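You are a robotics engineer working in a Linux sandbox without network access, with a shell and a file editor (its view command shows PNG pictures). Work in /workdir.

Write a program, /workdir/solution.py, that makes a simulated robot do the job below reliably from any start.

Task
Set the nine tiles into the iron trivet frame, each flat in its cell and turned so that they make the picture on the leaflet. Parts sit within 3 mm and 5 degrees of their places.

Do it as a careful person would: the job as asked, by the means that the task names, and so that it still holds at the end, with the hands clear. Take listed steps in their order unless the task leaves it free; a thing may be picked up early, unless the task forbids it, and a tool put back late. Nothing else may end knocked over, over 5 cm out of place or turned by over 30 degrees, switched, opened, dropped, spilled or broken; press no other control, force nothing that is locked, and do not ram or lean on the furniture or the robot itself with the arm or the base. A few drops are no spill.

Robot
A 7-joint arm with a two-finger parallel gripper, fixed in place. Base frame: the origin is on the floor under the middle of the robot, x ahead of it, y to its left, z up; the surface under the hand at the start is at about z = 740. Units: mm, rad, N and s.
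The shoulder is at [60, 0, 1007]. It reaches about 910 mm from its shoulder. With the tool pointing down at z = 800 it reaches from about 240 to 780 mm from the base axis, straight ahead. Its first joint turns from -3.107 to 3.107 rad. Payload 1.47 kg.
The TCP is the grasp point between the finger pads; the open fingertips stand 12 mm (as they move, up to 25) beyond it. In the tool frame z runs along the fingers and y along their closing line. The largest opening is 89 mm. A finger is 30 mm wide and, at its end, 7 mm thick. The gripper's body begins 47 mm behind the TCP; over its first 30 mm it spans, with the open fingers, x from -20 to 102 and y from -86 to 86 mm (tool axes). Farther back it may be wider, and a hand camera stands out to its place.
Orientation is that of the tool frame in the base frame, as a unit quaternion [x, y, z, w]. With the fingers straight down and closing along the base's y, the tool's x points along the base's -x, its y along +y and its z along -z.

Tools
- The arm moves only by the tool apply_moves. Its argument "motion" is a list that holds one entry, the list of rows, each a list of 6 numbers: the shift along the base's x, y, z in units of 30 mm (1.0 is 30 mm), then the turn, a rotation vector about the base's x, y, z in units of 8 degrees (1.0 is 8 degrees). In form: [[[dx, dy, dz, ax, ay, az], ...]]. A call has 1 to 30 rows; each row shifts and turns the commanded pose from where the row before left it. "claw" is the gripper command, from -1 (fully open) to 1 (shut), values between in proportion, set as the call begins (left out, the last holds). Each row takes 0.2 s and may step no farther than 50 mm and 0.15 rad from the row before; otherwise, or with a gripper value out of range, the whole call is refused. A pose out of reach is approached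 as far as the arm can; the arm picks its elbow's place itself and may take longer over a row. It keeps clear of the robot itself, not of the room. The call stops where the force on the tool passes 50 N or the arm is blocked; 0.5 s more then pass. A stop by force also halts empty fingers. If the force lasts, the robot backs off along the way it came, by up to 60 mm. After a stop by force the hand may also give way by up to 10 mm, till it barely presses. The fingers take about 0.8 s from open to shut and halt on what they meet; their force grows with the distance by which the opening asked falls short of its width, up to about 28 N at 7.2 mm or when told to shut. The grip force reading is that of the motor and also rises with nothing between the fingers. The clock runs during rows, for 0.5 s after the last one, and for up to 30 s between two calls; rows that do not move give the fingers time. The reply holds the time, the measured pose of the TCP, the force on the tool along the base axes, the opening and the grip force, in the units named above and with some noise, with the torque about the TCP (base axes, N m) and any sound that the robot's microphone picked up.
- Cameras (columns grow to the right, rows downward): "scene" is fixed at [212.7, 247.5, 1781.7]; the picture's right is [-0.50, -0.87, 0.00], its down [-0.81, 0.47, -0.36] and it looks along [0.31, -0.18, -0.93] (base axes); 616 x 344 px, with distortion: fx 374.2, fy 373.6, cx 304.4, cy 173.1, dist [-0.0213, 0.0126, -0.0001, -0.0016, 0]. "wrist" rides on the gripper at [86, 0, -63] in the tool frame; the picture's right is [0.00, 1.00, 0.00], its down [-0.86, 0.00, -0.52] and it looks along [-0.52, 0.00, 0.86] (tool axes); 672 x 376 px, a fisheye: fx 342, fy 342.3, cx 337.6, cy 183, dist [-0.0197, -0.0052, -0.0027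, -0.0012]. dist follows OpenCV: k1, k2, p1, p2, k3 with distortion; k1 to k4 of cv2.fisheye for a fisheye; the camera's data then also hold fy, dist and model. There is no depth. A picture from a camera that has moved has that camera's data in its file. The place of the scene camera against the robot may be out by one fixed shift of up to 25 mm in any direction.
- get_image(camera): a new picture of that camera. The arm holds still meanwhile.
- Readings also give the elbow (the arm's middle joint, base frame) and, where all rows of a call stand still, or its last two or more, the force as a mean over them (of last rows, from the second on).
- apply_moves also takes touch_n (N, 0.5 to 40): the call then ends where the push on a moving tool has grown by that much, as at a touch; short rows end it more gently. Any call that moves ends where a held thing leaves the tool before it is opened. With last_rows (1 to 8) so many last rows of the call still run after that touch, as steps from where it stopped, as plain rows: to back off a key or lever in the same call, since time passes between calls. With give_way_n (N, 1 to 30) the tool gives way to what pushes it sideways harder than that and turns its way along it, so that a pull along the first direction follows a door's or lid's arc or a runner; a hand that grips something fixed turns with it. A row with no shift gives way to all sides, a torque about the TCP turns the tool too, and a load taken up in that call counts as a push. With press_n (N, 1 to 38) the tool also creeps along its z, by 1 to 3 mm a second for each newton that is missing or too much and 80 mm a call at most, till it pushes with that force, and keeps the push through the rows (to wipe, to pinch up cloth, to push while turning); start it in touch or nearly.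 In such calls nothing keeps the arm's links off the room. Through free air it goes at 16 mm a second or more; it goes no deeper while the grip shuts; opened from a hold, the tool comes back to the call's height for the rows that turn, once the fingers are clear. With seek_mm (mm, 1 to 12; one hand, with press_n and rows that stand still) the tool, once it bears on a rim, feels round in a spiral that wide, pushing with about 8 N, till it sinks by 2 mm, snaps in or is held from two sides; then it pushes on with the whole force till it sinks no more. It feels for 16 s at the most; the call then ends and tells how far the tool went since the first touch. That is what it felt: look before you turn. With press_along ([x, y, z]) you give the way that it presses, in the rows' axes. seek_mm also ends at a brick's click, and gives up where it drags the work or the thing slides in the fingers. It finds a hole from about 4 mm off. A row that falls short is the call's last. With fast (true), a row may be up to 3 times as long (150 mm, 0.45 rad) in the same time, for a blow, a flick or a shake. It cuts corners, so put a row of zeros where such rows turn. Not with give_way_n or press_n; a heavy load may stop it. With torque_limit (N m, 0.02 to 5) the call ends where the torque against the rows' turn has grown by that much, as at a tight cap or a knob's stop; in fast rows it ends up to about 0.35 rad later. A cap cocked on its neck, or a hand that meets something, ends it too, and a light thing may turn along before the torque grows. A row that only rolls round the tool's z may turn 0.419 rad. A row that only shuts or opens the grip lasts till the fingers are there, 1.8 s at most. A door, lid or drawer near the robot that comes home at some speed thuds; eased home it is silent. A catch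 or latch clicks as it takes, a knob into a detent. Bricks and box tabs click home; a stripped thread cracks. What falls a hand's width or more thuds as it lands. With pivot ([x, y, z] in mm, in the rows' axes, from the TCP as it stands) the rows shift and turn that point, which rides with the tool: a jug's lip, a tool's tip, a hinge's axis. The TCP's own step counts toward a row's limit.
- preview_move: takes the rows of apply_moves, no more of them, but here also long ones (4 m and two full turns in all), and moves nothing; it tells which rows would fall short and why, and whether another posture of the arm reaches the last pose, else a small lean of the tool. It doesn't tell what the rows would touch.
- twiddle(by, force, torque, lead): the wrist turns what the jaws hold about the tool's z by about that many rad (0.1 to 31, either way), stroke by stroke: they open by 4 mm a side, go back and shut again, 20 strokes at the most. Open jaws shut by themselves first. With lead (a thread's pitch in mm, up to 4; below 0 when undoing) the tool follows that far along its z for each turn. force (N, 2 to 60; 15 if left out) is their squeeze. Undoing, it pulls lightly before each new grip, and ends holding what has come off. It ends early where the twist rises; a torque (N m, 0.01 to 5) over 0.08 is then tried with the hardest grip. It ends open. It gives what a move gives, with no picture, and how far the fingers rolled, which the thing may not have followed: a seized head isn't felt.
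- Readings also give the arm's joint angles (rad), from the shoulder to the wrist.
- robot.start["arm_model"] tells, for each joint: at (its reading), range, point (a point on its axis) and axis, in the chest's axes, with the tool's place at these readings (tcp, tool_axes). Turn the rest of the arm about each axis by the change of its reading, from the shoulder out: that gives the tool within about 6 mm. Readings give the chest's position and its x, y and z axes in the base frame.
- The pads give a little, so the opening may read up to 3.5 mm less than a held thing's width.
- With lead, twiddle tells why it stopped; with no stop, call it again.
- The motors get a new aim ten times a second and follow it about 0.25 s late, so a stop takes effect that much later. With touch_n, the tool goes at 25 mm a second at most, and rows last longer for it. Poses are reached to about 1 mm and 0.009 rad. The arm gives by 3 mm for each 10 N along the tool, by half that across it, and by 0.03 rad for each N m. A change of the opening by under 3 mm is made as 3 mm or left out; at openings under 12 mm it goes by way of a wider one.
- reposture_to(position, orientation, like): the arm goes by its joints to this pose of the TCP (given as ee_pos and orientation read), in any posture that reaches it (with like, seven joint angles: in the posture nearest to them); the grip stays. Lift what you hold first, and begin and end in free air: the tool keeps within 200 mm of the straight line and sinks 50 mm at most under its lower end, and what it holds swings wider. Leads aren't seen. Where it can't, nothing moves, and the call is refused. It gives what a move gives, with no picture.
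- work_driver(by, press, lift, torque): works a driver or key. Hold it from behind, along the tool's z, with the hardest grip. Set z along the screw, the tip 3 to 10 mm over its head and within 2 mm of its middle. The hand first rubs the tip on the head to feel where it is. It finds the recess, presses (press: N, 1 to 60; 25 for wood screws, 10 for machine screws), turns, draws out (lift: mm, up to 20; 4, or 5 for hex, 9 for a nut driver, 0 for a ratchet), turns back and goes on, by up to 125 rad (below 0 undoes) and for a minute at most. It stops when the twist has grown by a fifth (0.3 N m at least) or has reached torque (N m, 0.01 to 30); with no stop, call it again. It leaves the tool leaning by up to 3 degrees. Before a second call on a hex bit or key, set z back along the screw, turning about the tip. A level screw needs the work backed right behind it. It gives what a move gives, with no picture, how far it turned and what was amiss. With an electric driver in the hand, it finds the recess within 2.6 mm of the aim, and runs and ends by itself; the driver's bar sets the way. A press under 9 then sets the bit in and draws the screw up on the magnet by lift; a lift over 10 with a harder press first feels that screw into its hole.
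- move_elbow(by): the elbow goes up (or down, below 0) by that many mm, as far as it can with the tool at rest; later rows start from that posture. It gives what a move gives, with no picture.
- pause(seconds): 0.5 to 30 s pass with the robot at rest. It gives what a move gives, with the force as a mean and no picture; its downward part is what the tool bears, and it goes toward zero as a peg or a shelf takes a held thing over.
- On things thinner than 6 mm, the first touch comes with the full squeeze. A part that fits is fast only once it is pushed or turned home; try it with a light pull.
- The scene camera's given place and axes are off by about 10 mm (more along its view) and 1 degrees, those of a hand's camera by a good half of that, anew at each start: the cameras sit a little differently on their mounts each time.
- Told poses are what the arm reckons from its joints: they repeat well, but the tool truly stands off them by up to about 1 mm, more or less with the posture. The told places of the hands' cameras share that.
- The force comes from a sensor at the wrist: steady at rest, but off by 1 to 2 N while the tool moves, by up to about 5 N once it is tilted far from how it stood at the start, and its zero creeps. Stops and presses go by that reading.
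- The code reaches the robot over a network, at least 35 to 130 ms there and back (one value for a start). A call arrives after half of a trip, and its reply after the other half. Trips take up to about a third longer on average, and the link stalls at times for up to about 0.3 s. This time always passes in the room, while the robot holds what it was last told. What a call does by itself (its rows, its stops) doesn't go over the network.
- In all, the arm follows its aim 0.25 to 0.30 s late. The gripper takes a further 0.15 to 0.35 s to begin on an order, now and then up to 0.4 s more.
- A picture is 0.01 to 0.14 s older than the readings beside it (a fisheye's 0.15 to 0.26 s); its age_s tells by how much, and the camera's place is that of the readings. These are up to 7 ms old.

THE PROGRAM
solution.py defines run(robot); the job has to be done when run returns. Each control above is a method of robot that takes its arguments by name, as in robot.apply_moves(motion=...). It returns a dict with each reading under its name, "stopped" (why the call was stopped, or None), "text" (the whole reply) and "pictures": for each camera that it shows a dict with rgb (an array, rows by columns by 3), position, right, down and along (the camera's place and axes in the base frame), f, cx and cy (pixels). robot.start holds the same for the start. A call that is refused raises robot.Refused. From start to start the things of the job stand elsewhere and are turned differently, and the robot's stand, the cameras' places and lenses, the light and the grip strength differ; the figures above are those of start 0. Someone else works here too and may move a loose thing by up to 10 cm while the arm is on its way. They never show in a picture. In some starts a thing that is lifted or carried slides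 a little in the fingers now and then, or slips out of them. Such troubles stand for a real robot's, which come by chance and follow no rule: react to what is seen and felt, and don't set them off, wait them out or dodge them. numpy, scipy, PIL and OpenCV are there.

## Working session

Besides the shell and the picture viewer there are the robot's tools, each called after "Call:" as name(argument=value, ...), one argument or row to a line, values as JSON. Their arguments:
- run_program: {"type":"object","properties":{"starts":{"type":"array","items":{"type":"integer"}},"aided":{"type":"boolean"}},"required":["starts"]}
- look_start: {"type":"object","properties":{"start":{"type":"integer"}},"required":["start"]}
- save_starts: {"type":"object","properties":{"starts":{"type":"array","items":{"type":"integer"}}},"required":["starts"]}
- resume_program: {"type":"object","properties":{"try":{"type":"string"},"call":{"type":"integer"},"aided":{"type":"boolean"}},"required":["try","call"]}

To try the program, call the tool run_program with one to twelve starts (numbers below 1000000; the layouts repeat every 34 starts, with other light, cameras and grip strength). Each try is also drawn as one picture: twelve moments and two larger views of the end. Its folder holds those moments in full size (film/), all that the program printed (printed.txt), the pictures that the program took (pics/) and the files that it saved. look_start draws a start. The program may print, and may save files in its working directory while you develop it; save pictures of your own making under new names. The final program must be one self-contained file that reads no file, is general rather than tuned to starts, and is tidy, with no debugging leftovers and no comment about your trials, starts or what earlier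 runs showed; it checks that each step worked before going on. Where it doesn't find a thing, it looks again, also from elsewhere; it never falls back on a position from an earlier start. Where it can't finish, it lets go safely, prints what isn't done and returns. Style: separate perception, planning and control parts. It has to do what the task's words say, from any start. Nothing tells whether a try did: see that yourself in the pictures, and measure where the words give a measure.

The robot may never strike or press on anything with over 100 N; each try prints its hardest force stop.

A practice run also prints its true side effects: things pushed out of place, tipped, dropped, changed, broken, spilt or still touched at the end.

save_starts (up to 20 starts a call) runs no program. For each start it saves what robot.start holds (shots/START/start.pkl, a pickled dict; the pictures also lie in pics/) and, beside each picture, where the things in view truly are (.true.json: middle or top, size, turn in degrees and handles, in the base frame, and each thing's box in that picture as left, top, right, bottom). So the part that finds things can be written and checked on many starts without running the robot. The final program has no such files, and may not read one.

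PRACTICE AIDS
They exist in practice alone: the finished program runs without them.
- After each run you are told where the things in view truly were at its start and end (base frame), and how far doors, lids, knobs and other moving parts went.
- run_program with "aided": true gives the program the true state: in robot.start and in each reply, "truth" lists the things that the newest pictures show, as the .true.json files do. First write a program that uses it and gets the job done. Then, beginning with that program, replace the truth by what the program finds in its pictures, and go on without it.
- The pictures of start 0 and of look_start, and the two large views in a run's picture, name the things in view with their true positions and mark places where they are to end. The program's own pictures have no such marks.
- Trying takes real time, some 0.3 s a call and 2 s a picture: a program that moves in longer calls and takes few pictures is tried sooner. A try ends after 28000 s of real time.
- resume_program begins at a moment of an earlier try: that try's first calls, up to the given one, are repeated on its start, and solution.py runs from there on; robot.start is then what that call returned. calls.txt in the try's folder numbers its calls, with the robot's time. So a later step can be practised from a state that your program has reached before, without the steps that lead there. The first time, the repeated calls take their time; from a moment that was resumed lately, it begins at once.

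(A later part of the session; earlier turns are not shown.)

```bash
cd /workdir && sed -n 1240,1554p solution.py
```

```text
        """Bring one tile nearer to its place."""
        if abs(self.arm.joints[2]) > 1.1:
            self.go_aloft(survey_poses(0)[3])
        move = plan_move(self.scene)
        if move is None:
            self.survey()
            return
        try:
            if move.slide_to is not None:
                self.slide(move)
            else:
                self.carry(move)
        finally:
            self.scene.tried.append(move.tool_on(move.tile))

    # ---- Getting about and looking ------------------------------------------

    def travel(self, goal, opening=None, settle=True):
        path = plan_path(self.scene, self.arm.aim, goal, opening or self.arm.opening, self.held is not None)
        if path is None:
            raise Trouble("there is no clear way")
        self.arm.move(path, opening, settle)

    def go_aloft(self, pose):
        """Leave the table for a pose above everything on it, and set the elbow upright."""
        start = self.arm.aim
        if self.scene is None:
            self.arm.send(blend(start, at_height(start, max(start[2, 3], SURVEY_Z)), 35), FULL_OPENING)
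        else:
            self.travel(pose, FULL_OPENING, settle=False)
        self.arm.reposture(pose)

    def look(self):
        picture = self.arm.picture()
        return View(picture, self.arm.pose, self.arm.opening, self.mount)

    def look_round(self, middle, half):
        """Take a picture, and note and return the loose tiles in a square round that point."""
        scene = self.scene
        tiles = find_tiles(self.look(), middle, half, scene.frame, scene.leaflet, free=True, known=scene.strays())
        tiles = [steadied(tile) for tile in tiles]
        scene.note(tiles)
        return [tile for tile in tiles if tile in scene.loose]

    def survey(self):
        """Find the frame, the leaflet and the loose tiles from high above."""
        if self.surveys == MOST_SURVEYS:
            raise GiveUp("what is needed can't be found or reached")
        poses, views = survey_poses(self.surveys), []
        self.surveys += 1
        self.go_aloft(poses[0])
        for pose in poses:
            self.arm.move(blend(self.arm.aim, pose, 40), settle=True)
            views.append(self.look())
        frame = find_frame(views)
        if frame is None:
            raise Trouble("the frame isn't in sight")
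        if self.frame_in_doubt or spacing(frame, self.scene.frame) > 8:
            self.calibrate(views, frame)
        for view in views:
            view.set_mount(self.mount)
        scene = self.scene
        leaflet = find_leaflet(views, scene.frame)
        scene.leaflet = scene.leaflet if leaflet is None else leaflet
        scene.views, scene.loose = views, []
        scene.note(distinct([tile for view in views
                             for tile in find_tiles(view, [*MAP_MIDDLE, LYING_Z], 600, scene.frame, scene.leaflet)]))

    def calibrate(self, views, frame):
        """Learn from the frame's outline just where it stands and, once, how the camera sits on the hand."""
        self.frame_in_doubt = True
        filled = self.scene.filled if self.scene else set()
        mount, frame, _ = fit_mount(views, frame, filled, self.mount, (20, 10, 6), self.mount_known)
        leaflet = find_leaflet(views, frame)
        if leaflet is None:
            raise Trouble("the leaflet isn't in sight")
        self.scene = Scene(frame, leaflet, views, filled, tried=self.scene.tried if self.scene else [])
        close_views = []
        for pose in frame_viewpoints(self.scene, [(1, 120), (1, 60), (0, 100), (-1, 60), (-1, 120)]):
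            self.travel(pose)
            close_views.append(self.look())
        if len(close_views) < 3:
            raise Trouble("the frame is out of reach")
        mount, frame, share = fit_mount(close_views, frame, filled, mount, (20, 10, 5, 3), self.mount_known)
        if share < (0.5 if self.mount_known else 0.7):
            raise Trouble("the views of the frame don't agree")
        self.mount, self.mount_known = mount, True
        self.scene.frame, self.frame_in_doubt = frame, False

    # ---- Moving a tile ------------------------------------------------------

    def approach(self, move):
        """Go over the tile of a move and return it as it shows; against glare, look from a little aside too."""
        tile = move.tile
        above = lifted(move.tool_on(tile), tile.pose)
        aside = viewpoints(self.scene, [shifted(above, -55 * above[:3, 0] * [1, 1, 0] + [0, 0, 20])])
        for pose in itertools.chain([above], aside):
            self.travel(pose, OPEN_WIDTH)
            sightings = [seen for seen in self.look_round(tile.pose[:3, 3], 70)
                         if seen.lies_like(tile.kind, tile.pose, 25, 0.6)]
            if sightings and sightings[0].score > CLEAR_SCORE:
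                break
        if not sightings:
            self.scene.loose = [other for other in self.scene.loose if other is not tile]
            raise Trouble(f"a {tile.kind} tile isn't where it was")
        sightings[0].pose = sightings[0].pose_like(tile.pose)
        return sightings[0]

    def carry(self, move):
        """Take a tile by its edges to its cell or aside, unless it lies so that another plan is better."""
        arm, tile = self.arm, self.approach(move)
        if grip_cost(self.scene, tile, move.hold) > move.cost + 3:
            return
        tool = move.tool_on(tile)
        above = lifted(tool, tile.pose)
        if np.any(np.greater(mismatch(arm.aim, above), (6, 0.1))):
            self.travel(above, settle=False)
        if arm.feel_down(tool, GRIP_DEPTH + 1, 0) > 2.5:
            raise Trouble("the fingers met something on the way to a tile")
        arm.set_fingers(0)
        self.scene.loose.remove(tile)
        if not arm.holds_tile():
            raise Trouble("the fingers missed the tile")
        self.held = Tile(tile.kind, invert(move.hold))
        arm.rise(above[2, 3] - arm.aim[2, 3])
        self.check_hold()
        if move.cell is None:
            self.lay_down()
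        else:
            self.seat(move.cell, move.quarters)

    def check_hold(self):
        if not self.arm.holds_tile():
            raise Trouble("the tile has slipped out")

    def carry_over(self, place, settle=True):
        self.travel(lifted(place @ invert(self.held.pose), place), settle=settle)
        self.check_hold()

    def measure_held(self):
        """Measure how the tile lies in the hand; returns the view, or None if it can't be made out."""
        view = self.look()
        tile = find_held_tile(view, self.held.kind, self.arm.pose @ self.held.pose)
        if tile is None:
            return None
        self.held = Tile(tile.kind, invert(self.arm.pose) @ tile.pose)
        return view

    def look_at_held(self):
        """Measure the held tile, if need be in other light; returns the view from the present pose."""
        view, start = self.measure_held(), self.arm.aim
        if view is not None:
            return view
        self.travel(drawn_back(start, 60) @ flat_pose(0, 0, 0, np.copysign(0.6, -self.arm.joints[6])))
        if self.measure_held() is None:
            raise Trouble("the tile in the hand can't be made out")
        self.travel(start)
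        return self.look()

    def seat(self, cell, quarters):
        """Carry the held tile over its cell, line it up by sight, lower it and let go."""
        arm, scene = self.arm, self.scene
        turned = flat_pose(0, 0, 0, quarters * QUARTER)
        seat = levelled(seat_pose(scene.frame, cell)) @ turned
        for _ in range(4):
            self.carry_over(seat)
            view = self.look_at_held()
            in_sight = [Tile(self.held.kind, arm.pose @ self.held.pose)] + seated_tiles(scene.frame, scene.filled)
            frame = fit_frame(view, scene.frame, in_sight)
            if frame is None:
                self.frame_in_doubt = True
                raise Trouble("the frame isn't where it was")
            seat = levelled(seat_pose(frame, cell)) @ turned
            goal = seat @ invert(self.held.pose)
            if spacing(goal, arm.pose) > 6 or mismatch(goal, arm.pose)[1] > 0.07:
                continue
            height = arm.feel_down(goal, GRIP_DEPTH + 3.5, 2)
            if height < GRIP_DEPTH + 3.5 or not arm.holds_tile():
                self.let_go()
                self.check_cell(cell)
                return
            arm.rise(20)
        raise Trouble("the tile can't be lined up with its cell")

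    def lay_down(self):
        """Set the held tile on a bare part of the table."""
        self.measure_held()
        kind, grip = self.held.kind, invert(self.held.pose)
        place = plan_lay_down(self.scene, grip, self.arm.aim)
        if place is None:
            raise GiveUp("there is no bare place for a tile")
        self.carry_over(place, settle=False)
        self.arm.feel_down(place @ grip, 12, 4)
        self.check_hold()
        self.let_go()
        self.scene.note([Tile(kind, place)])

    def let_go(self):
        self.arm.set_fingers(OPEN_WIDTH)
        self.held = None
        self.arm.rise(45, settle=True)

    def slide(self, move):
        """Press on a tile's face and slide it along the table, or home if it rests on the walls of its cell."""
        arm, tile = self.arm, self.approach(move)
        if move.cell is not None:
            self.check_cells([move.cell])
            if move.cell in self.scene.filled:
                return
        start = move.tool_on(tile)
        self.travel(lifted(start, tile.pose), settle=False)
        arm.set_fingers(SLIDE_WIDTH)
        height = arm.feel_down(start, 8, 6)
        self.scene.forget(tile.pose)
        if not -5 < height < 10:
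            raise Trouble("the fingertips didn't meet the tile's face")
        end = at_height(move.slide_to @ move.hold, arm.aim[2, 3])
        arm.rub(blend(arm.aim, end, 4) if move.cell is None else nudge_path(arm.aim, end, tile))
        arm.rise(20)
        self.let_go()
        if move.cell is None:
            self.scene.note([Tile(tile.kind, move.slide_to)])
        else:
            self.check_cell(move.cell)

    # ---- Checking and recovering --------------------------------------------

    def check_cells(self, cells):
        """Look at these cells from the present pose; returns those in which no tile could be made out."""
        scene, view = self.scene, self.look()
        frame = fit_frame(view, scene.frame, seated_tiles(scene.frame, scene.filled | set(cells)))
        self.frame_in_doubt = frame is None
        if frame is None:
            return set(cells)
        unseen = set()
        for cell in cells:
            seat = seat_pose(frame, cell)
            tile = fit_tile(view, kind_for(cell), seat, True, (3.0, 2.0, 1.0, 0.4))
            if tile.score < SURE_SCORE:
                unseen.add(cell)
            elif is_seated(tile, seat):
                scene.filled.add(cell)
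                scene.forget(seat)
            else:
                scene.filled.discard(cell)
                scene.note([Tile(tile.kind, scene.frame @ invert(frame) @ tile.pose, tile.score)])
        return unseen

    def check_cell(self, cell):
        """See whether a tile that was just let go lies in its cell, if need be from higher up too."""
        if not self.check_cells([cell]):
            return
        for pose in viewpoints(self.scene, [shifted(self.arm.aim, [0, 0, 60])]):
            self.travel(pose, FULL_OPENING)
        if self.check_cells([cell]):
            raise Trouble("a tile doesn't show in its cell")

    def check_all(self):
        """Look over the finished picture; each tile has to be seen to lie right."""
        doubtful = set(CELLS)
        for pose in frame_viewpoints(self.scene, [(1, 105), (-1, 105), (0, 105), (1, 70), (-1, 70)]):
            self.travel(pose, FULL_OPENING)
            doubtful = self.check_cells(sorted(doubtful)) | (doubtful - self.scene.filled)
            if not doubtful:
                return True
        self.scene.filled -= doubtful
        return False

    def recover(self):
        """Come clear of the work, lay down what is still held, and look for what is lost, near by and then all over."""
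        arm, place, self.lost_at = self.arm, self.lost_at, None
        if self.held is None or not arm.holds_tile():
            self.held = None
            arm.set_fingers(OPEN_WIDTH)
        clear = shifted(arm.aim, [0, 0, max(0, CLEAR_Z + 15 - lowest_point(arm.aim, arm.opening))])
        arm.send(blend(arm.aim, clear, 12) + blend(clear, drawn_back(clear, 20), 20))
        if self.held is not None:
            self.lay_down()
        if self.frame_in_doubt:
            return
        for pose in search_viewpoints(self.scene, place):
            self.travel(pose, FULL_OPENING)
            self.look_round([*place[:2, 3], LYING_Z], 170)
            if not self.scene.lacks_tiles():
                return
        self.survey()

    def finish(self):
        """Set down what is held on whatever lies below, take the hand clear and tell what is left to do."""
        arm = self.arm
        try:
            if self.held is not None and arm.holds_tile():
                arm.feel_down(shifted(arm.aim, [0, 0, LYING_Z - (arm.aim @ self.held.pose)[2, 3]]), 30, 0)
                self.let_go()
            self.held = None
            if self.scene is not None:
                arm.rise(max(0, CLEAR_Z - lowest_point(arm.aim, arm.opening)))
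                self.travel(survey_poses(0)[3], FULL_OPENING, settle=False)
        except Trouble as trouble:
            print("The hand could not go all the way back:", trouble)
        empty = self.scene.empty_cells() if self.scene else CELLS
        if empty:
            print("Not done:", ", ".join(f"{kind_for(cell)} tile in cell {cell}" for cell in empty))
        else:
            print("All nine tiles lie in their cells.")


def run(robot):
    job = Job(Arm(robot))
    try:
        job.work()
    except GiveUp as reason:
        print("Giving up:", reason)
    finally:
        job.finish()
```

Call:
run_program(
  starts=[104,105,109,110,111,112,113,115,117,118,119,121],
  aided=false,
)

```text
start 104: the program ran to its end; ended at 318 s after 143 calls; force stops 0; side effects: none; picture: runs/021_start104/film.png
truly, at the start (base frame, mm): sunflower tile middle [460.0, 252.0, 745.0], turned -75.0 degrees; petal tile middle [514.0, -369.0, 745.0], turned -65.0 degrees; petal tile middle [602.0, 91.0, 745.0], turned 32.0 degrees; petal tile middle [532.0, -251.0, 745.0], turned -98.0 degrees; petal tile middle [615.0, 260.0, 745.0], turned 74.0 degrees; leaf tile middle [400.0, 117.0, 745.0], turned -6.0 degrees; leaf tile middle [635.0, -285.0, 745.0], turned -90.0 degrees; leaf tile middle [474.0, -487.0, 745.0], turned 116.0 degrees; leaf tile middle [631.0, -396.0, 745.0], turned 122.0 degrees; iron trivet frame middle [555.0, -100.0, 751.0], turned -90.0 degrees
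truly, at the end (base frame, mm): sunflower tile middle [554.0, -100.0, 763.0], turned -90.0 degrees; petal tile middle [556.0, -154.0, 763.0], turned 180.0 degrees; petal tile middle [556.0, -45.0, 763.0], turned 0.0 degrees; petal tile middle [610.0, -100.0, 763.0], turned -90.0 degrees; petal tile middle [499.0, -101.0, 763.0], turned 90.0 degrees; leaf tile middle [500.0, -45.0, 763.0], turned 0.0 degrees; leaf tile middle [610.0, -45.0, 763.0], turned -90.0 degrees; leaf tile middle [500.0, -155.0, 763.0], turned 90.0 degrees; leaf tile middle [610.0, -155.0, 763.0], turned 179.0 degrees; iron trivet frame middle [555.0, -100.0, 751.0], turned -90.0 degrees; leaflet middle [808.0, -117.0, 873.0], turned -85.0 degrees
Setback: a leaf tile isn't where it was
All nine tiles lie in their cells.

start 105: the program ran to its end; ended at 348 s after 153 calls; force stops 0; side effects: none; picture: runs/021_start105/film.png
truly, at the start (base frame, mm): sunflower tile middle [581.0, 311.0, 745.0], turned 115.0 degrees; petal tile middle [600.0, -209.0, 745.0], turned -22.0 degrees; petal tile middle [595.0, 165.0, 745.0], turned 138.0 degrees; petal tile middle [453.0, -235.0, 745.0], turned -15.0 degrees; petal tile middle [786.0, 169.0, 745.0], turned 160.0 degrees; leaf tile middle [683.0, 229.0, 745.0], turned -153.0 degrees; leaf tile middle [484.0, -45.0, 745.0], turned -162.0 degrees; leaf tile middle [597.0, -462.0, 745.0], turned -33.0 degrees; leaf tile middle [684.0, -222.0, 745.0], turned 55.0 degrees
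truly, at the end (base frame, mm): sunflower tile middle [655.0, 0.0, 763.0], turned 90.0 degrees; petal tile middle [655.0, 56.0, 763.0], turned 0.0 degrees; petal tile middle [655.0, -55.0, 763.0], turned 180.0 degrees; petal tile middle [600.0, 1.0, 763.0], turned 90.0 degrees; petal tile middle [711.0, -1.0, 763.0], turned -90.0 degrees; leaf tile middle [710.0, 55.0, 763.0], turned -90.0 degrees; leaf tile middle [601.0, -55.0, 763.0], turned 90.0 degrees; leaf tile middle [600.0, 55.0, 763.0], turned 0.0 degrees; leaf tile middle [710.0, -55.0, 763.0], turned -179.0 degrees; iron trivet frame middle [655.0, 0.0, 751.0], turned -90.0 degrees
Setback: stopped in row 4: the held thing left the tool; the commanded pose is now the measured one
All nine tiles lie in their cells.

start 109: the program ran to its end; ended at 358 s after 158 calls; force stops 0; side effects: none; picture: runs/021_start109/film.png
truly, at the start (base frame, mm): sunflower tile middle [678.0, 213.0, 745.0], turned 133.0 degrees; petal tile middle [481.0, -248.0, 745.0], turned -47.0 degrees; petal tile middle [516.0, 143.0, 745.0], turned -43.0 degrees; petal tile middle [522.0, -113.0, 745.0], turned 148.0 degrees; petal tile middle [573.0, 238.0, 745.0], turned 171.0 degrees; leaf tile middle [792.0, 202.0, 745.0], turned 140.0 degrees; leaf tile middle [748.0, -204.0, 745.0], turned 38.0 degrees; leaf tile middle [785.0, -405.0, 745.0], turned -68.0 degrees; leaf tile middle [516.0, -399.0, 745.0], turned -82.0 degrees
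truly, at the end (base frame, mm): sunflower tile middle [706.0, 0.0, 763.0], turned 90.0 degrees; petal tile middle [761.0, -1.0, 763.0], turned -90.0 degrees; petal tile middle [706.0, 56.0, 763.0], turned 0.0 degrees; petal tile middle [704.0, -55.0, 763.0], turned 180.0 degrees; petal tile middle [650.0, 0.0, 763.0], turned 90.0 degrees; leaf tile middle [760.0, 55.0, 763.0], turned -90.0 degrees; leaf tile middle [650.0, -55.0, 763.0], turned 89.0 degrees; leaf tile middle [650.0, 55.0, 763.0], turned 0.0 degrees; leaf tile middle [761.0, -56.0, 763.0], turned -180.0 degrees; iron trivet frame middle [705.0, 0.0, 751.0], turned -90.0 degrees
All nine tiles lie in their cells.

start 110: the program ran to its end; ended at 305 s after 130 calls; force stops 0; side effects: none; picture: runs/021_start110/film.png
truly, at the start (base frame, mm): sunflower tile middle [436.0, 390.0, 745.0], turned 29.0 degrees; petal tile middle [638.0, -133.0, 745.0], turned 62.0 degrees; petal tile middle [599.0, 227.0, 745.0], turned -162.0 degrees; petal tile middle [454.0, -235.0, 745.0], turned 19.0 degrees; petal tile middle [381.0, 198.0, 745.0], turned -127.0 degrees; leaf tile middle [497.0, 303.0, 745.0], turned 56.0 degrees; leaf tile middle [399.0, -101.0, 745.0], turned 8.0 degrees; leaf tile middle [660.0, -237.0, 745.0], turned -1.0 degrees; leaf tile middle [481.0, -340.0, 745.0], turned 23.0 degrees; iron trivet frame middle [555.0, 50.0, 751.0], turned -90.0 degrees
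truly, at the end (base frame, mm): sunflower tile middle [556.0, 50.0, 763.0], turned 0.0 degrees; petal tile middle [500.0, 50.0, 763.0], turned 90.0 degrees; petal tile middle [610.0, 50.0, 763.0], turned -90.0 degrees; petal tile middle [554.0, -5.0, 763.0], turned 180.0 degrees; petal tile middle [556.0, 105.0, 763.0], turned 0.0 degrees; leaf tile middle [500.0, 105.0, 763.0], turned -1.0 degrees; leaf tile middle [500.0, -6.0, 763.0], turned 89.0 degrees; leaf tile middle [610.0, -6.0, 763.0], turned 180.0 degrees; leaf tile middle [610.0, 104.0, 763.0], turned -89.0 degrees; iron trivet frame middle [555.0, 50.0, 751.0], turned -90.0 degrees
All nine tiles lie in their cells.

start 111: the program ran to its end; ended at 323 s after 144 calls; force stops 0; side effects: none; picture: runs/021_start111/film.png
truly, at the start (base frame, mm): sunflower tile middle [565.0, 287.0, 745.0], turned -79.0 degrees; petal tile middle [444.0, -161.0, 745.0], turned -166.0 degrees; petal tile middle [314.0, 117.0, 745.0], turned -87.0 degrees; petal tile middle [625.0, -302.0, 745.0], turned -30.0 degrees; petal tile middle [606.0, 123.0, 745.0], turned 112.0 degrees; leaf tile middle [693.0, 158.0, 745.0], turned -37.0 degrees; leaf tile middle [387.0, -407.0, 745.0], turned -52.0 degrees; leaf tile middle [627.0, -455.0, 745.0], turned -171.0 degrees; leaf tile middle [436.0, -260.0, 745.0], turned 56.0 degrees
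truly, at the end (base frame, mm): sunflower tile middle [605.0, -50.0, 763.0], turned -90.0 degrees; petal tile middle [606.0, -105.0, 763.0], turned -180.0 degrees; petal tile middle [605.0, 5.0, 763.0], turned 0.0 degrees; petal tile middle [660.0, -50.0, 763.0], turned -91.0 degrees; petal tile middle [550.0, -50.0, 763.0], turned 90.0 degrees; leaf tile middle [660.0, 5.0, 763.0], turned -90.0 degrees; leaf tile middle [551.0, 5.0, 763.0], turned 0.0 degrees; leaf tile middle [660.0, -105.0, 763.0], turned 179.0 degrees; leaf tile middle [550.0, -105.0, 763.0], turned 89.0 degrees; iron trivet frame middle [605.0, -50.0, 751.0], turned -90.0 degrees
All nine tiles lie in their cells.

start 112: the program ran to its end; ended at 300 s after 132 calls; force stops 0; side effects: none; picture: runs/021_start112/film.png
truly, at the start (base frame, mm): sunflower tile middle [589.0, 41.0, 745.0], turned -92.0 degrees; petal tile middle [499.0, -46.0, 745.0], turned -167.0 degrees; petal tile middle [735.0, 139.0, 745.0], turned -126.0 degrees; petal tile middle [362.0, -365.0, 745.0], turned 52.0 degrees; petal tile middle [722.0, 50.0, 745.0], turned -173.0 degrees; leaf tile middle [490.0, 59.0, 745.0], turned 79.0 degrees; leaf tile middle [602.0, -463.0, 745.0], turned 64.0 degrees; leaf tile middle [495.0, -414.0, 745.0], turned 51.0 degrees; leaf tile middle [464.0, -535.0, 745.0], turned 69.0 degrees; iron trivet frame middle [555.0, -200.0, 751.0], turned -90.0 degrees
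truly, at the end (base frame, mm): sunflower tile middle [555.0, -200.0, 763.0], turned -90.0 degrees; petal tile middle [556.0, -256.0, 763.0], turned -180.0 degrees; petal tile middle [611.0, -200.0, 763.0], turned -90.0 degrees; petal tile middle [500.0, -200.0, 763.0], turned 90.0 degrees; petal tile middle [555.0, -146.0, 763.0], turned 0.0 degrees; leaf tile middle [500.0, -145.0, 763.0], turned 0.0 degrees; leaf tile middle [610.0, -145.0, 763.0], turned -90.0 degrees; leaf tile middle [500.0, -255.0, 763.0], turned 91.0 degrees; leaf tile middle [610.0, -256.0, 763.0], turned -180.0 degrees; iron trivet frame middle [555.0, -200.0, 751.0], turned -90.0 degrees
All nine tiles lie in their cells.

start 113: the program ran to its end; ended at 368 s after 157 calls; force stops 0; side effects: none; picture: runs/021_start113/film.png
truly, at the start (base frame, mm): sunflower tile middle [405.0, 270.0, 745.0], turned 155.0 degrees; petal tile middle [738.0, -366.0, 745.0], turned 123.0 degrees; petal tile middle [665.0, 247.0, 745.0], turned -121.0 degrees; petal tile middle [582.0, -150.0, 745.0], turned 74.0 degrees; petal tile middle [485.0, 317.0, 745.0], turned 173.0 degrees; leaf tile middle [549.0, 234.0, 745.0], turned -2.0 degrees; leaf tile middle [838.0, -213.0, 745.0], turned 170.0 degrees; leaf tile middle [494.0, -242.0, 745.0], turned 83.0 degrees; leaf tile middle [403.0, -258.0, 745.0], turned -32.0 degrees; iron trivet frame middle [655.0, 50.0, 751.0], turned -90.0 degrees
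truly, at the end (base frame, mm): sunflower tile middle [655.0, 50.0, 763.0], turned 180.0 degrees; petal tile middle [656.0, 105.0, 763.0], turned 0.0 degrees; petal tile middle [711.0, 49.0, 763.0], turned -90.0 degrees; petal tile middle [600.0, 50.0, 763.0], turned 91.0 degrees; petal tile middle [656.0, -5.0, 763.0], turned -180.0 degrees; leaf tile middle [600.0, 105.0, 763.0], turned -1.0 degrees; leaf tile middle [710.0, -6.0, 763.0], turned -180.0 degrees; leaf tile middle [600.0, -5.0, 763.0], turned 89.0 degrees; leaf tile middle [710.0, 105.0, 763.0], turned -91.0 degrees; iron trivet frame middle [655.0, 50.0, 751.0], turned -90.0 degrees
All nine tiles lie in their cells.

start 115: the program ran to its end; ended at 314 s after 144 calls; force stops 0; side effects: none; picture: runs/021_start115/film.png
truly, at the start (base frame, mm): sunflower tile middle [670.0, 285.0, 745.0], turned 99.0 degrees; petal tile middle [490.0, -130.0, 745.0], turned 128.0 degrees; petal tile middle [739.0, 193.0, 745.0], turned -47.0 degrees; petal tile middle [770.0, -379.0, 745.0], turned 82.0 degrees; petal tile middle [493.0, 268.0, 745.0], turned -160.0 degrees; leaf tile middle [534.0, 142.0, 745.0], turned -134.0 degrees; leaf tile middle [621.0, -349.0, 745.0], turned -56.0 degrees; leaf tile middle [398.0, -167.0, 745.0], turned 81.0 degrees; leaf tile middle [541.0, -486.0, 745.0], turned -162.0 degrees; iron trivet frame middle [655.0, -50.0, 751.0], turned -90.0 degrees
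truly, at the end (base frame, mm): sunflower tile middle [655.0, -50.0, 763.0], turned 90.0 degrees; petal tile middle [600.0, -50.0, 763.0], turned 90.0 degrees; petal tile middle [656.0, 5.0, 763.0], turned 0.0 degrees; petal tile middle [710.0, -50.0, 763.0], turned -89.0 degrees; petal tile middle [654.0, -105.0, 763.0], turned 180.0 degrees; leaf tile middle [710.0, 5.0, 763.0], turned -89.0 degrees; leaf tile middle [709.0, -105.0, 763.0], turned -180.0 degrees; leaf tile middle [600.0, -105.0, 763.0], turned 90.0 degrees; leaf tile middle [599.0, 5.0, 763.0], turned 0.0 degrees; iron trivet frame middle [655.0, -50.0, 751.0], turned -90.0 degrees
All nine tiles lie in their cells.

start 117: the program ran to its end; ended at 353 s after 158 calls; force stops 0; side effects: none; picture: runs/021_start117/film.png
truly, at the start (base frame, mm): sunflower tile middle [763.0, 121.0, 745.0], turned 57.0 degrees; petal tile middle [570.0, -260.0, 745.0], turned 164.0 degrees; petal tile middle [458.0, -68.0, 745.0], turned -54.0 degrees; petal tile middle [833.0, -253.0, 745.0], turned 160.0 degrees; petal tile middle [525.0, 33.0, 745.0], turned -106.0 degrees; leaf tile middle [662.0, 224.0, 745.0], turned 65.0 degrees; leaf tile middle [668.0, -217.0, 745.0], turned 50.0 degrees; leaf tile middle [629.0, -347.0, 745.0], turned -147.0 degrees; leaf tile middle [781.0, -377.0, 745.0], turned 84.0 degrees
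truly, at the end (base frame, mm): sunflower tile middle [705.0, -50.0, 763.0], turned 90.0 degrees; petal tile middle [705.0, -106.0, 763.0], turned 180.0 degrees; petal tile middle [706.0, 5.0, 763.0], turned 0.0 degrees; petal tile middle [650.0, -50.0, 763.0], turned 91.0 degrees; petal tile middle [760.0, -51.0, 763.0], turned -90.0 degrees; leaf tile middle [650.0, 5.0, 763.0], turned 1.0 degrees; leaf tile middle [649.0, -105.0, 763.0], turned 90.0 degrees; leaf tile middle [760.0, -105.0, 763.0], turned -179.0 degrees; leaf tile middle [760.0, 5.0, 763.0], turned -90.0 degrees; iron trivet frame middle [705.0, -50.0, 751.0], turned -90.0 degrees
Setback: a leaf tile isn't where it was
All nine tiles lie in their cells.

start 118: the program ran to its end; ended at 306 s after 134 calls; force stops 0; side effects: none; picture: runs/021_start118/film.png
truly, at the start (base frame, mm): sunflower tile middle [642.0, 304.0, 745.0], turned -4.0 degrees; petal tile middle [396.0, 85.0, 745.0], turned 113.0 degrees; petal tile middle [555.0, 367.0, 745.0], turned 53.0 degrees; petal tile middle [682.0, -352.0, 745.0], turned -44.0 degrees; petal tile middle [642.0, 155.0, 745.0], turned 159.0 degrees; leaf tile middle [508.0, 192.0, 745.0], turned -41.0 degrees; leaf tile middle [325.0, -262.0, 745.0], turned 161.0 degrees; leaf tile middle [470.0, -283.0, 745.0], turned -58.0 degrees; leaf tile middle [570.0, -198.0, 745.0], turned 153.0 degrees; iron trivet frame middle [555.0, 0.0, 751.0], turned -90.0 degrees
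truly, at the end (base frame, mm): sunflower tile middle [556.0, 0.0, 763.0], turned 0.0 degrees; petal tile middle [500.0, 0.0, 763.0], turned 90.0 degrees; petal tile middle [556.0, 55.0, 763.0], turned 0.0 degrees; petal tile middle [610.0, 0.0, 763.0], turned -90.0 degrees; petal tile middle [555.0, -56.0, 763.0], turned 180.0 degrees; leaf tile middle [499.0, 56.0, 763.0], turned 0.0 degrees; leaf tile middle [500.0, -56.0, 763.0], turned 91.0 degrees; leaf tile middle [610.0, 55.0, 763.0], turned -90.0 degrees; leaf tile middle [610.0, -55.0, 763.0], turned 179.0 degrees; iron trivet frame middle [555.0, 0.0, 751.0], turned -90.0 degrees
All nine tiles lie in their cells.

start 119: the program ran to its end; ended at 347 s after 151 calls; force stops 0; side effects: none; picture: runs/021_start119/film.png
truly, at the start (base frame, mm): sunflower tile middle [661.0, 232.0, 745.0], turned 32.0 degrees; petal tile middle [727.0, -180.0, 745.0], turned 123.0 degrees; petal tile middle [472.0, 30.0, 745.0], turned 29.0 degrees; petal tile middle [686.0, -270.0, 745.0], turned 20.0 degrees; petal tile middle [697.0, 319.0, 745.0], turned -5.0 degrees; leaf tile middle [572.0, 248.0, 745.0], turned 102.0 degrees; leaf tile middle [442.0, -89.0, 745.0], turned -180.0 degrees; leaf tile middle [525.0, -226.0, 745.0], turned 111.0 degrees; leaf tile middle [767.0, -382.0, 745.0], turned -23.0 degrees; iron trivet frame middle [655.0, 0.0, 751.0], turned -90.0 degrees
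truly, at the end (base frame, mm): sunflower tile middle [655.0, -1.0, 763.0], turned 0.0 degrees; petal tile middle [656.0, -56.0, 763.0], turned 180.0 degrees; petal tile middle [600.0, 0.0, 763.0], turned 90.0 degrees; petal tile middle [711.0, -1.0, 763.0], turned -90.0 degrees; petal tile middle [656.0, 56.0, 763.0], turned 0.0 degrees; leaf tile middle [600.0, 55.0, 763.0], turned 0.0 degrees; leaf tile middle [710.0, -55.0, 763.0], turned -180.0 degrees; leaf tile middle [599.0, -55.0, 763.0], turned 91.0 degrees; leaf tile middle [709.0, 55.0, 763.0], turned -90.0 degrees; iron trivet frame middle [655.0, 0.0, 751.0], turned -90.0 degrees
Setback: stopped in row 7: the held thing left the tool; the commanded pose is now the measured one
All nine tiles lie in their cells.

start 121: the program ran to its end; ended at 362 s after 160 calls; force stops 0; side effects: none; picture: runs/021_start121/film.png
truly, at the start (base frame, mm): sunflower tile middle [538.0, 237.0, 745.0], turned -173.0 degrees; petal tile middle [449.0, 2.0, 745.0], turned -19.0 degrees; petal tile middle [695.0, 308.0, 745.0], turned -134.0 degrees; petal tile middle [594.0, -242.0, 745.0], turned -44.0 degrees; petal tile middle [795.0, 137.0, 745.0], turned -11.0 degrees; leaf tile middle [446.0, 103.0, 745.0], turned -140.0 degrees; leaf tile middle [392.0, -215.0, 745.0], turned -112.0 degrees; leaf tile middle [440.0, -471.0, 745.0], turned -141.0 degrees; leaf tile middle [551.0, -414.0, 745.0], turned -179.0 degrees; iron trivet frame middle [605.0, -50.0, 751.0], turned -90.0 degrees
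truly, at the end (base frame, mm): sunflower tile middle [605.0, -50.0, 763.0], turned 180.0 degrees; petal tile middle [605.0, 5.0, 763.0], turned 0.0 degrees; petal tile middle [605.0, -105.0, 763.0], turned -180.0 degrees; petal tile middle [661.0, -51.0, 763.0], turned -90.0 degrees; petal tile middle [550.0, -50.0, 763.0], turned 90.0 degrees; leaf tile middle [550.0, 5.0, 763.0], turned 0.0 degrees; leaf tile middle [550.0, -105.0, 763.0], turned 91.0 degrees; leaf tile middle [660.0, 5.0, 763.0], turned -89.0 degrees; leaf tile middle [661.0, -105.0, 763.0], turned 180.0 degrees; iron trivet frame middle [605.0, -50.0, 751.0], turned -90.0 degrees
Setback: stopped in row 4: the held thing left the tool; the commanded pose is now the measured one
Setback: stopped in row 4: the held thing left the tool; the commanded pose is now the measured one
All nine tiles lie in their cells.
```

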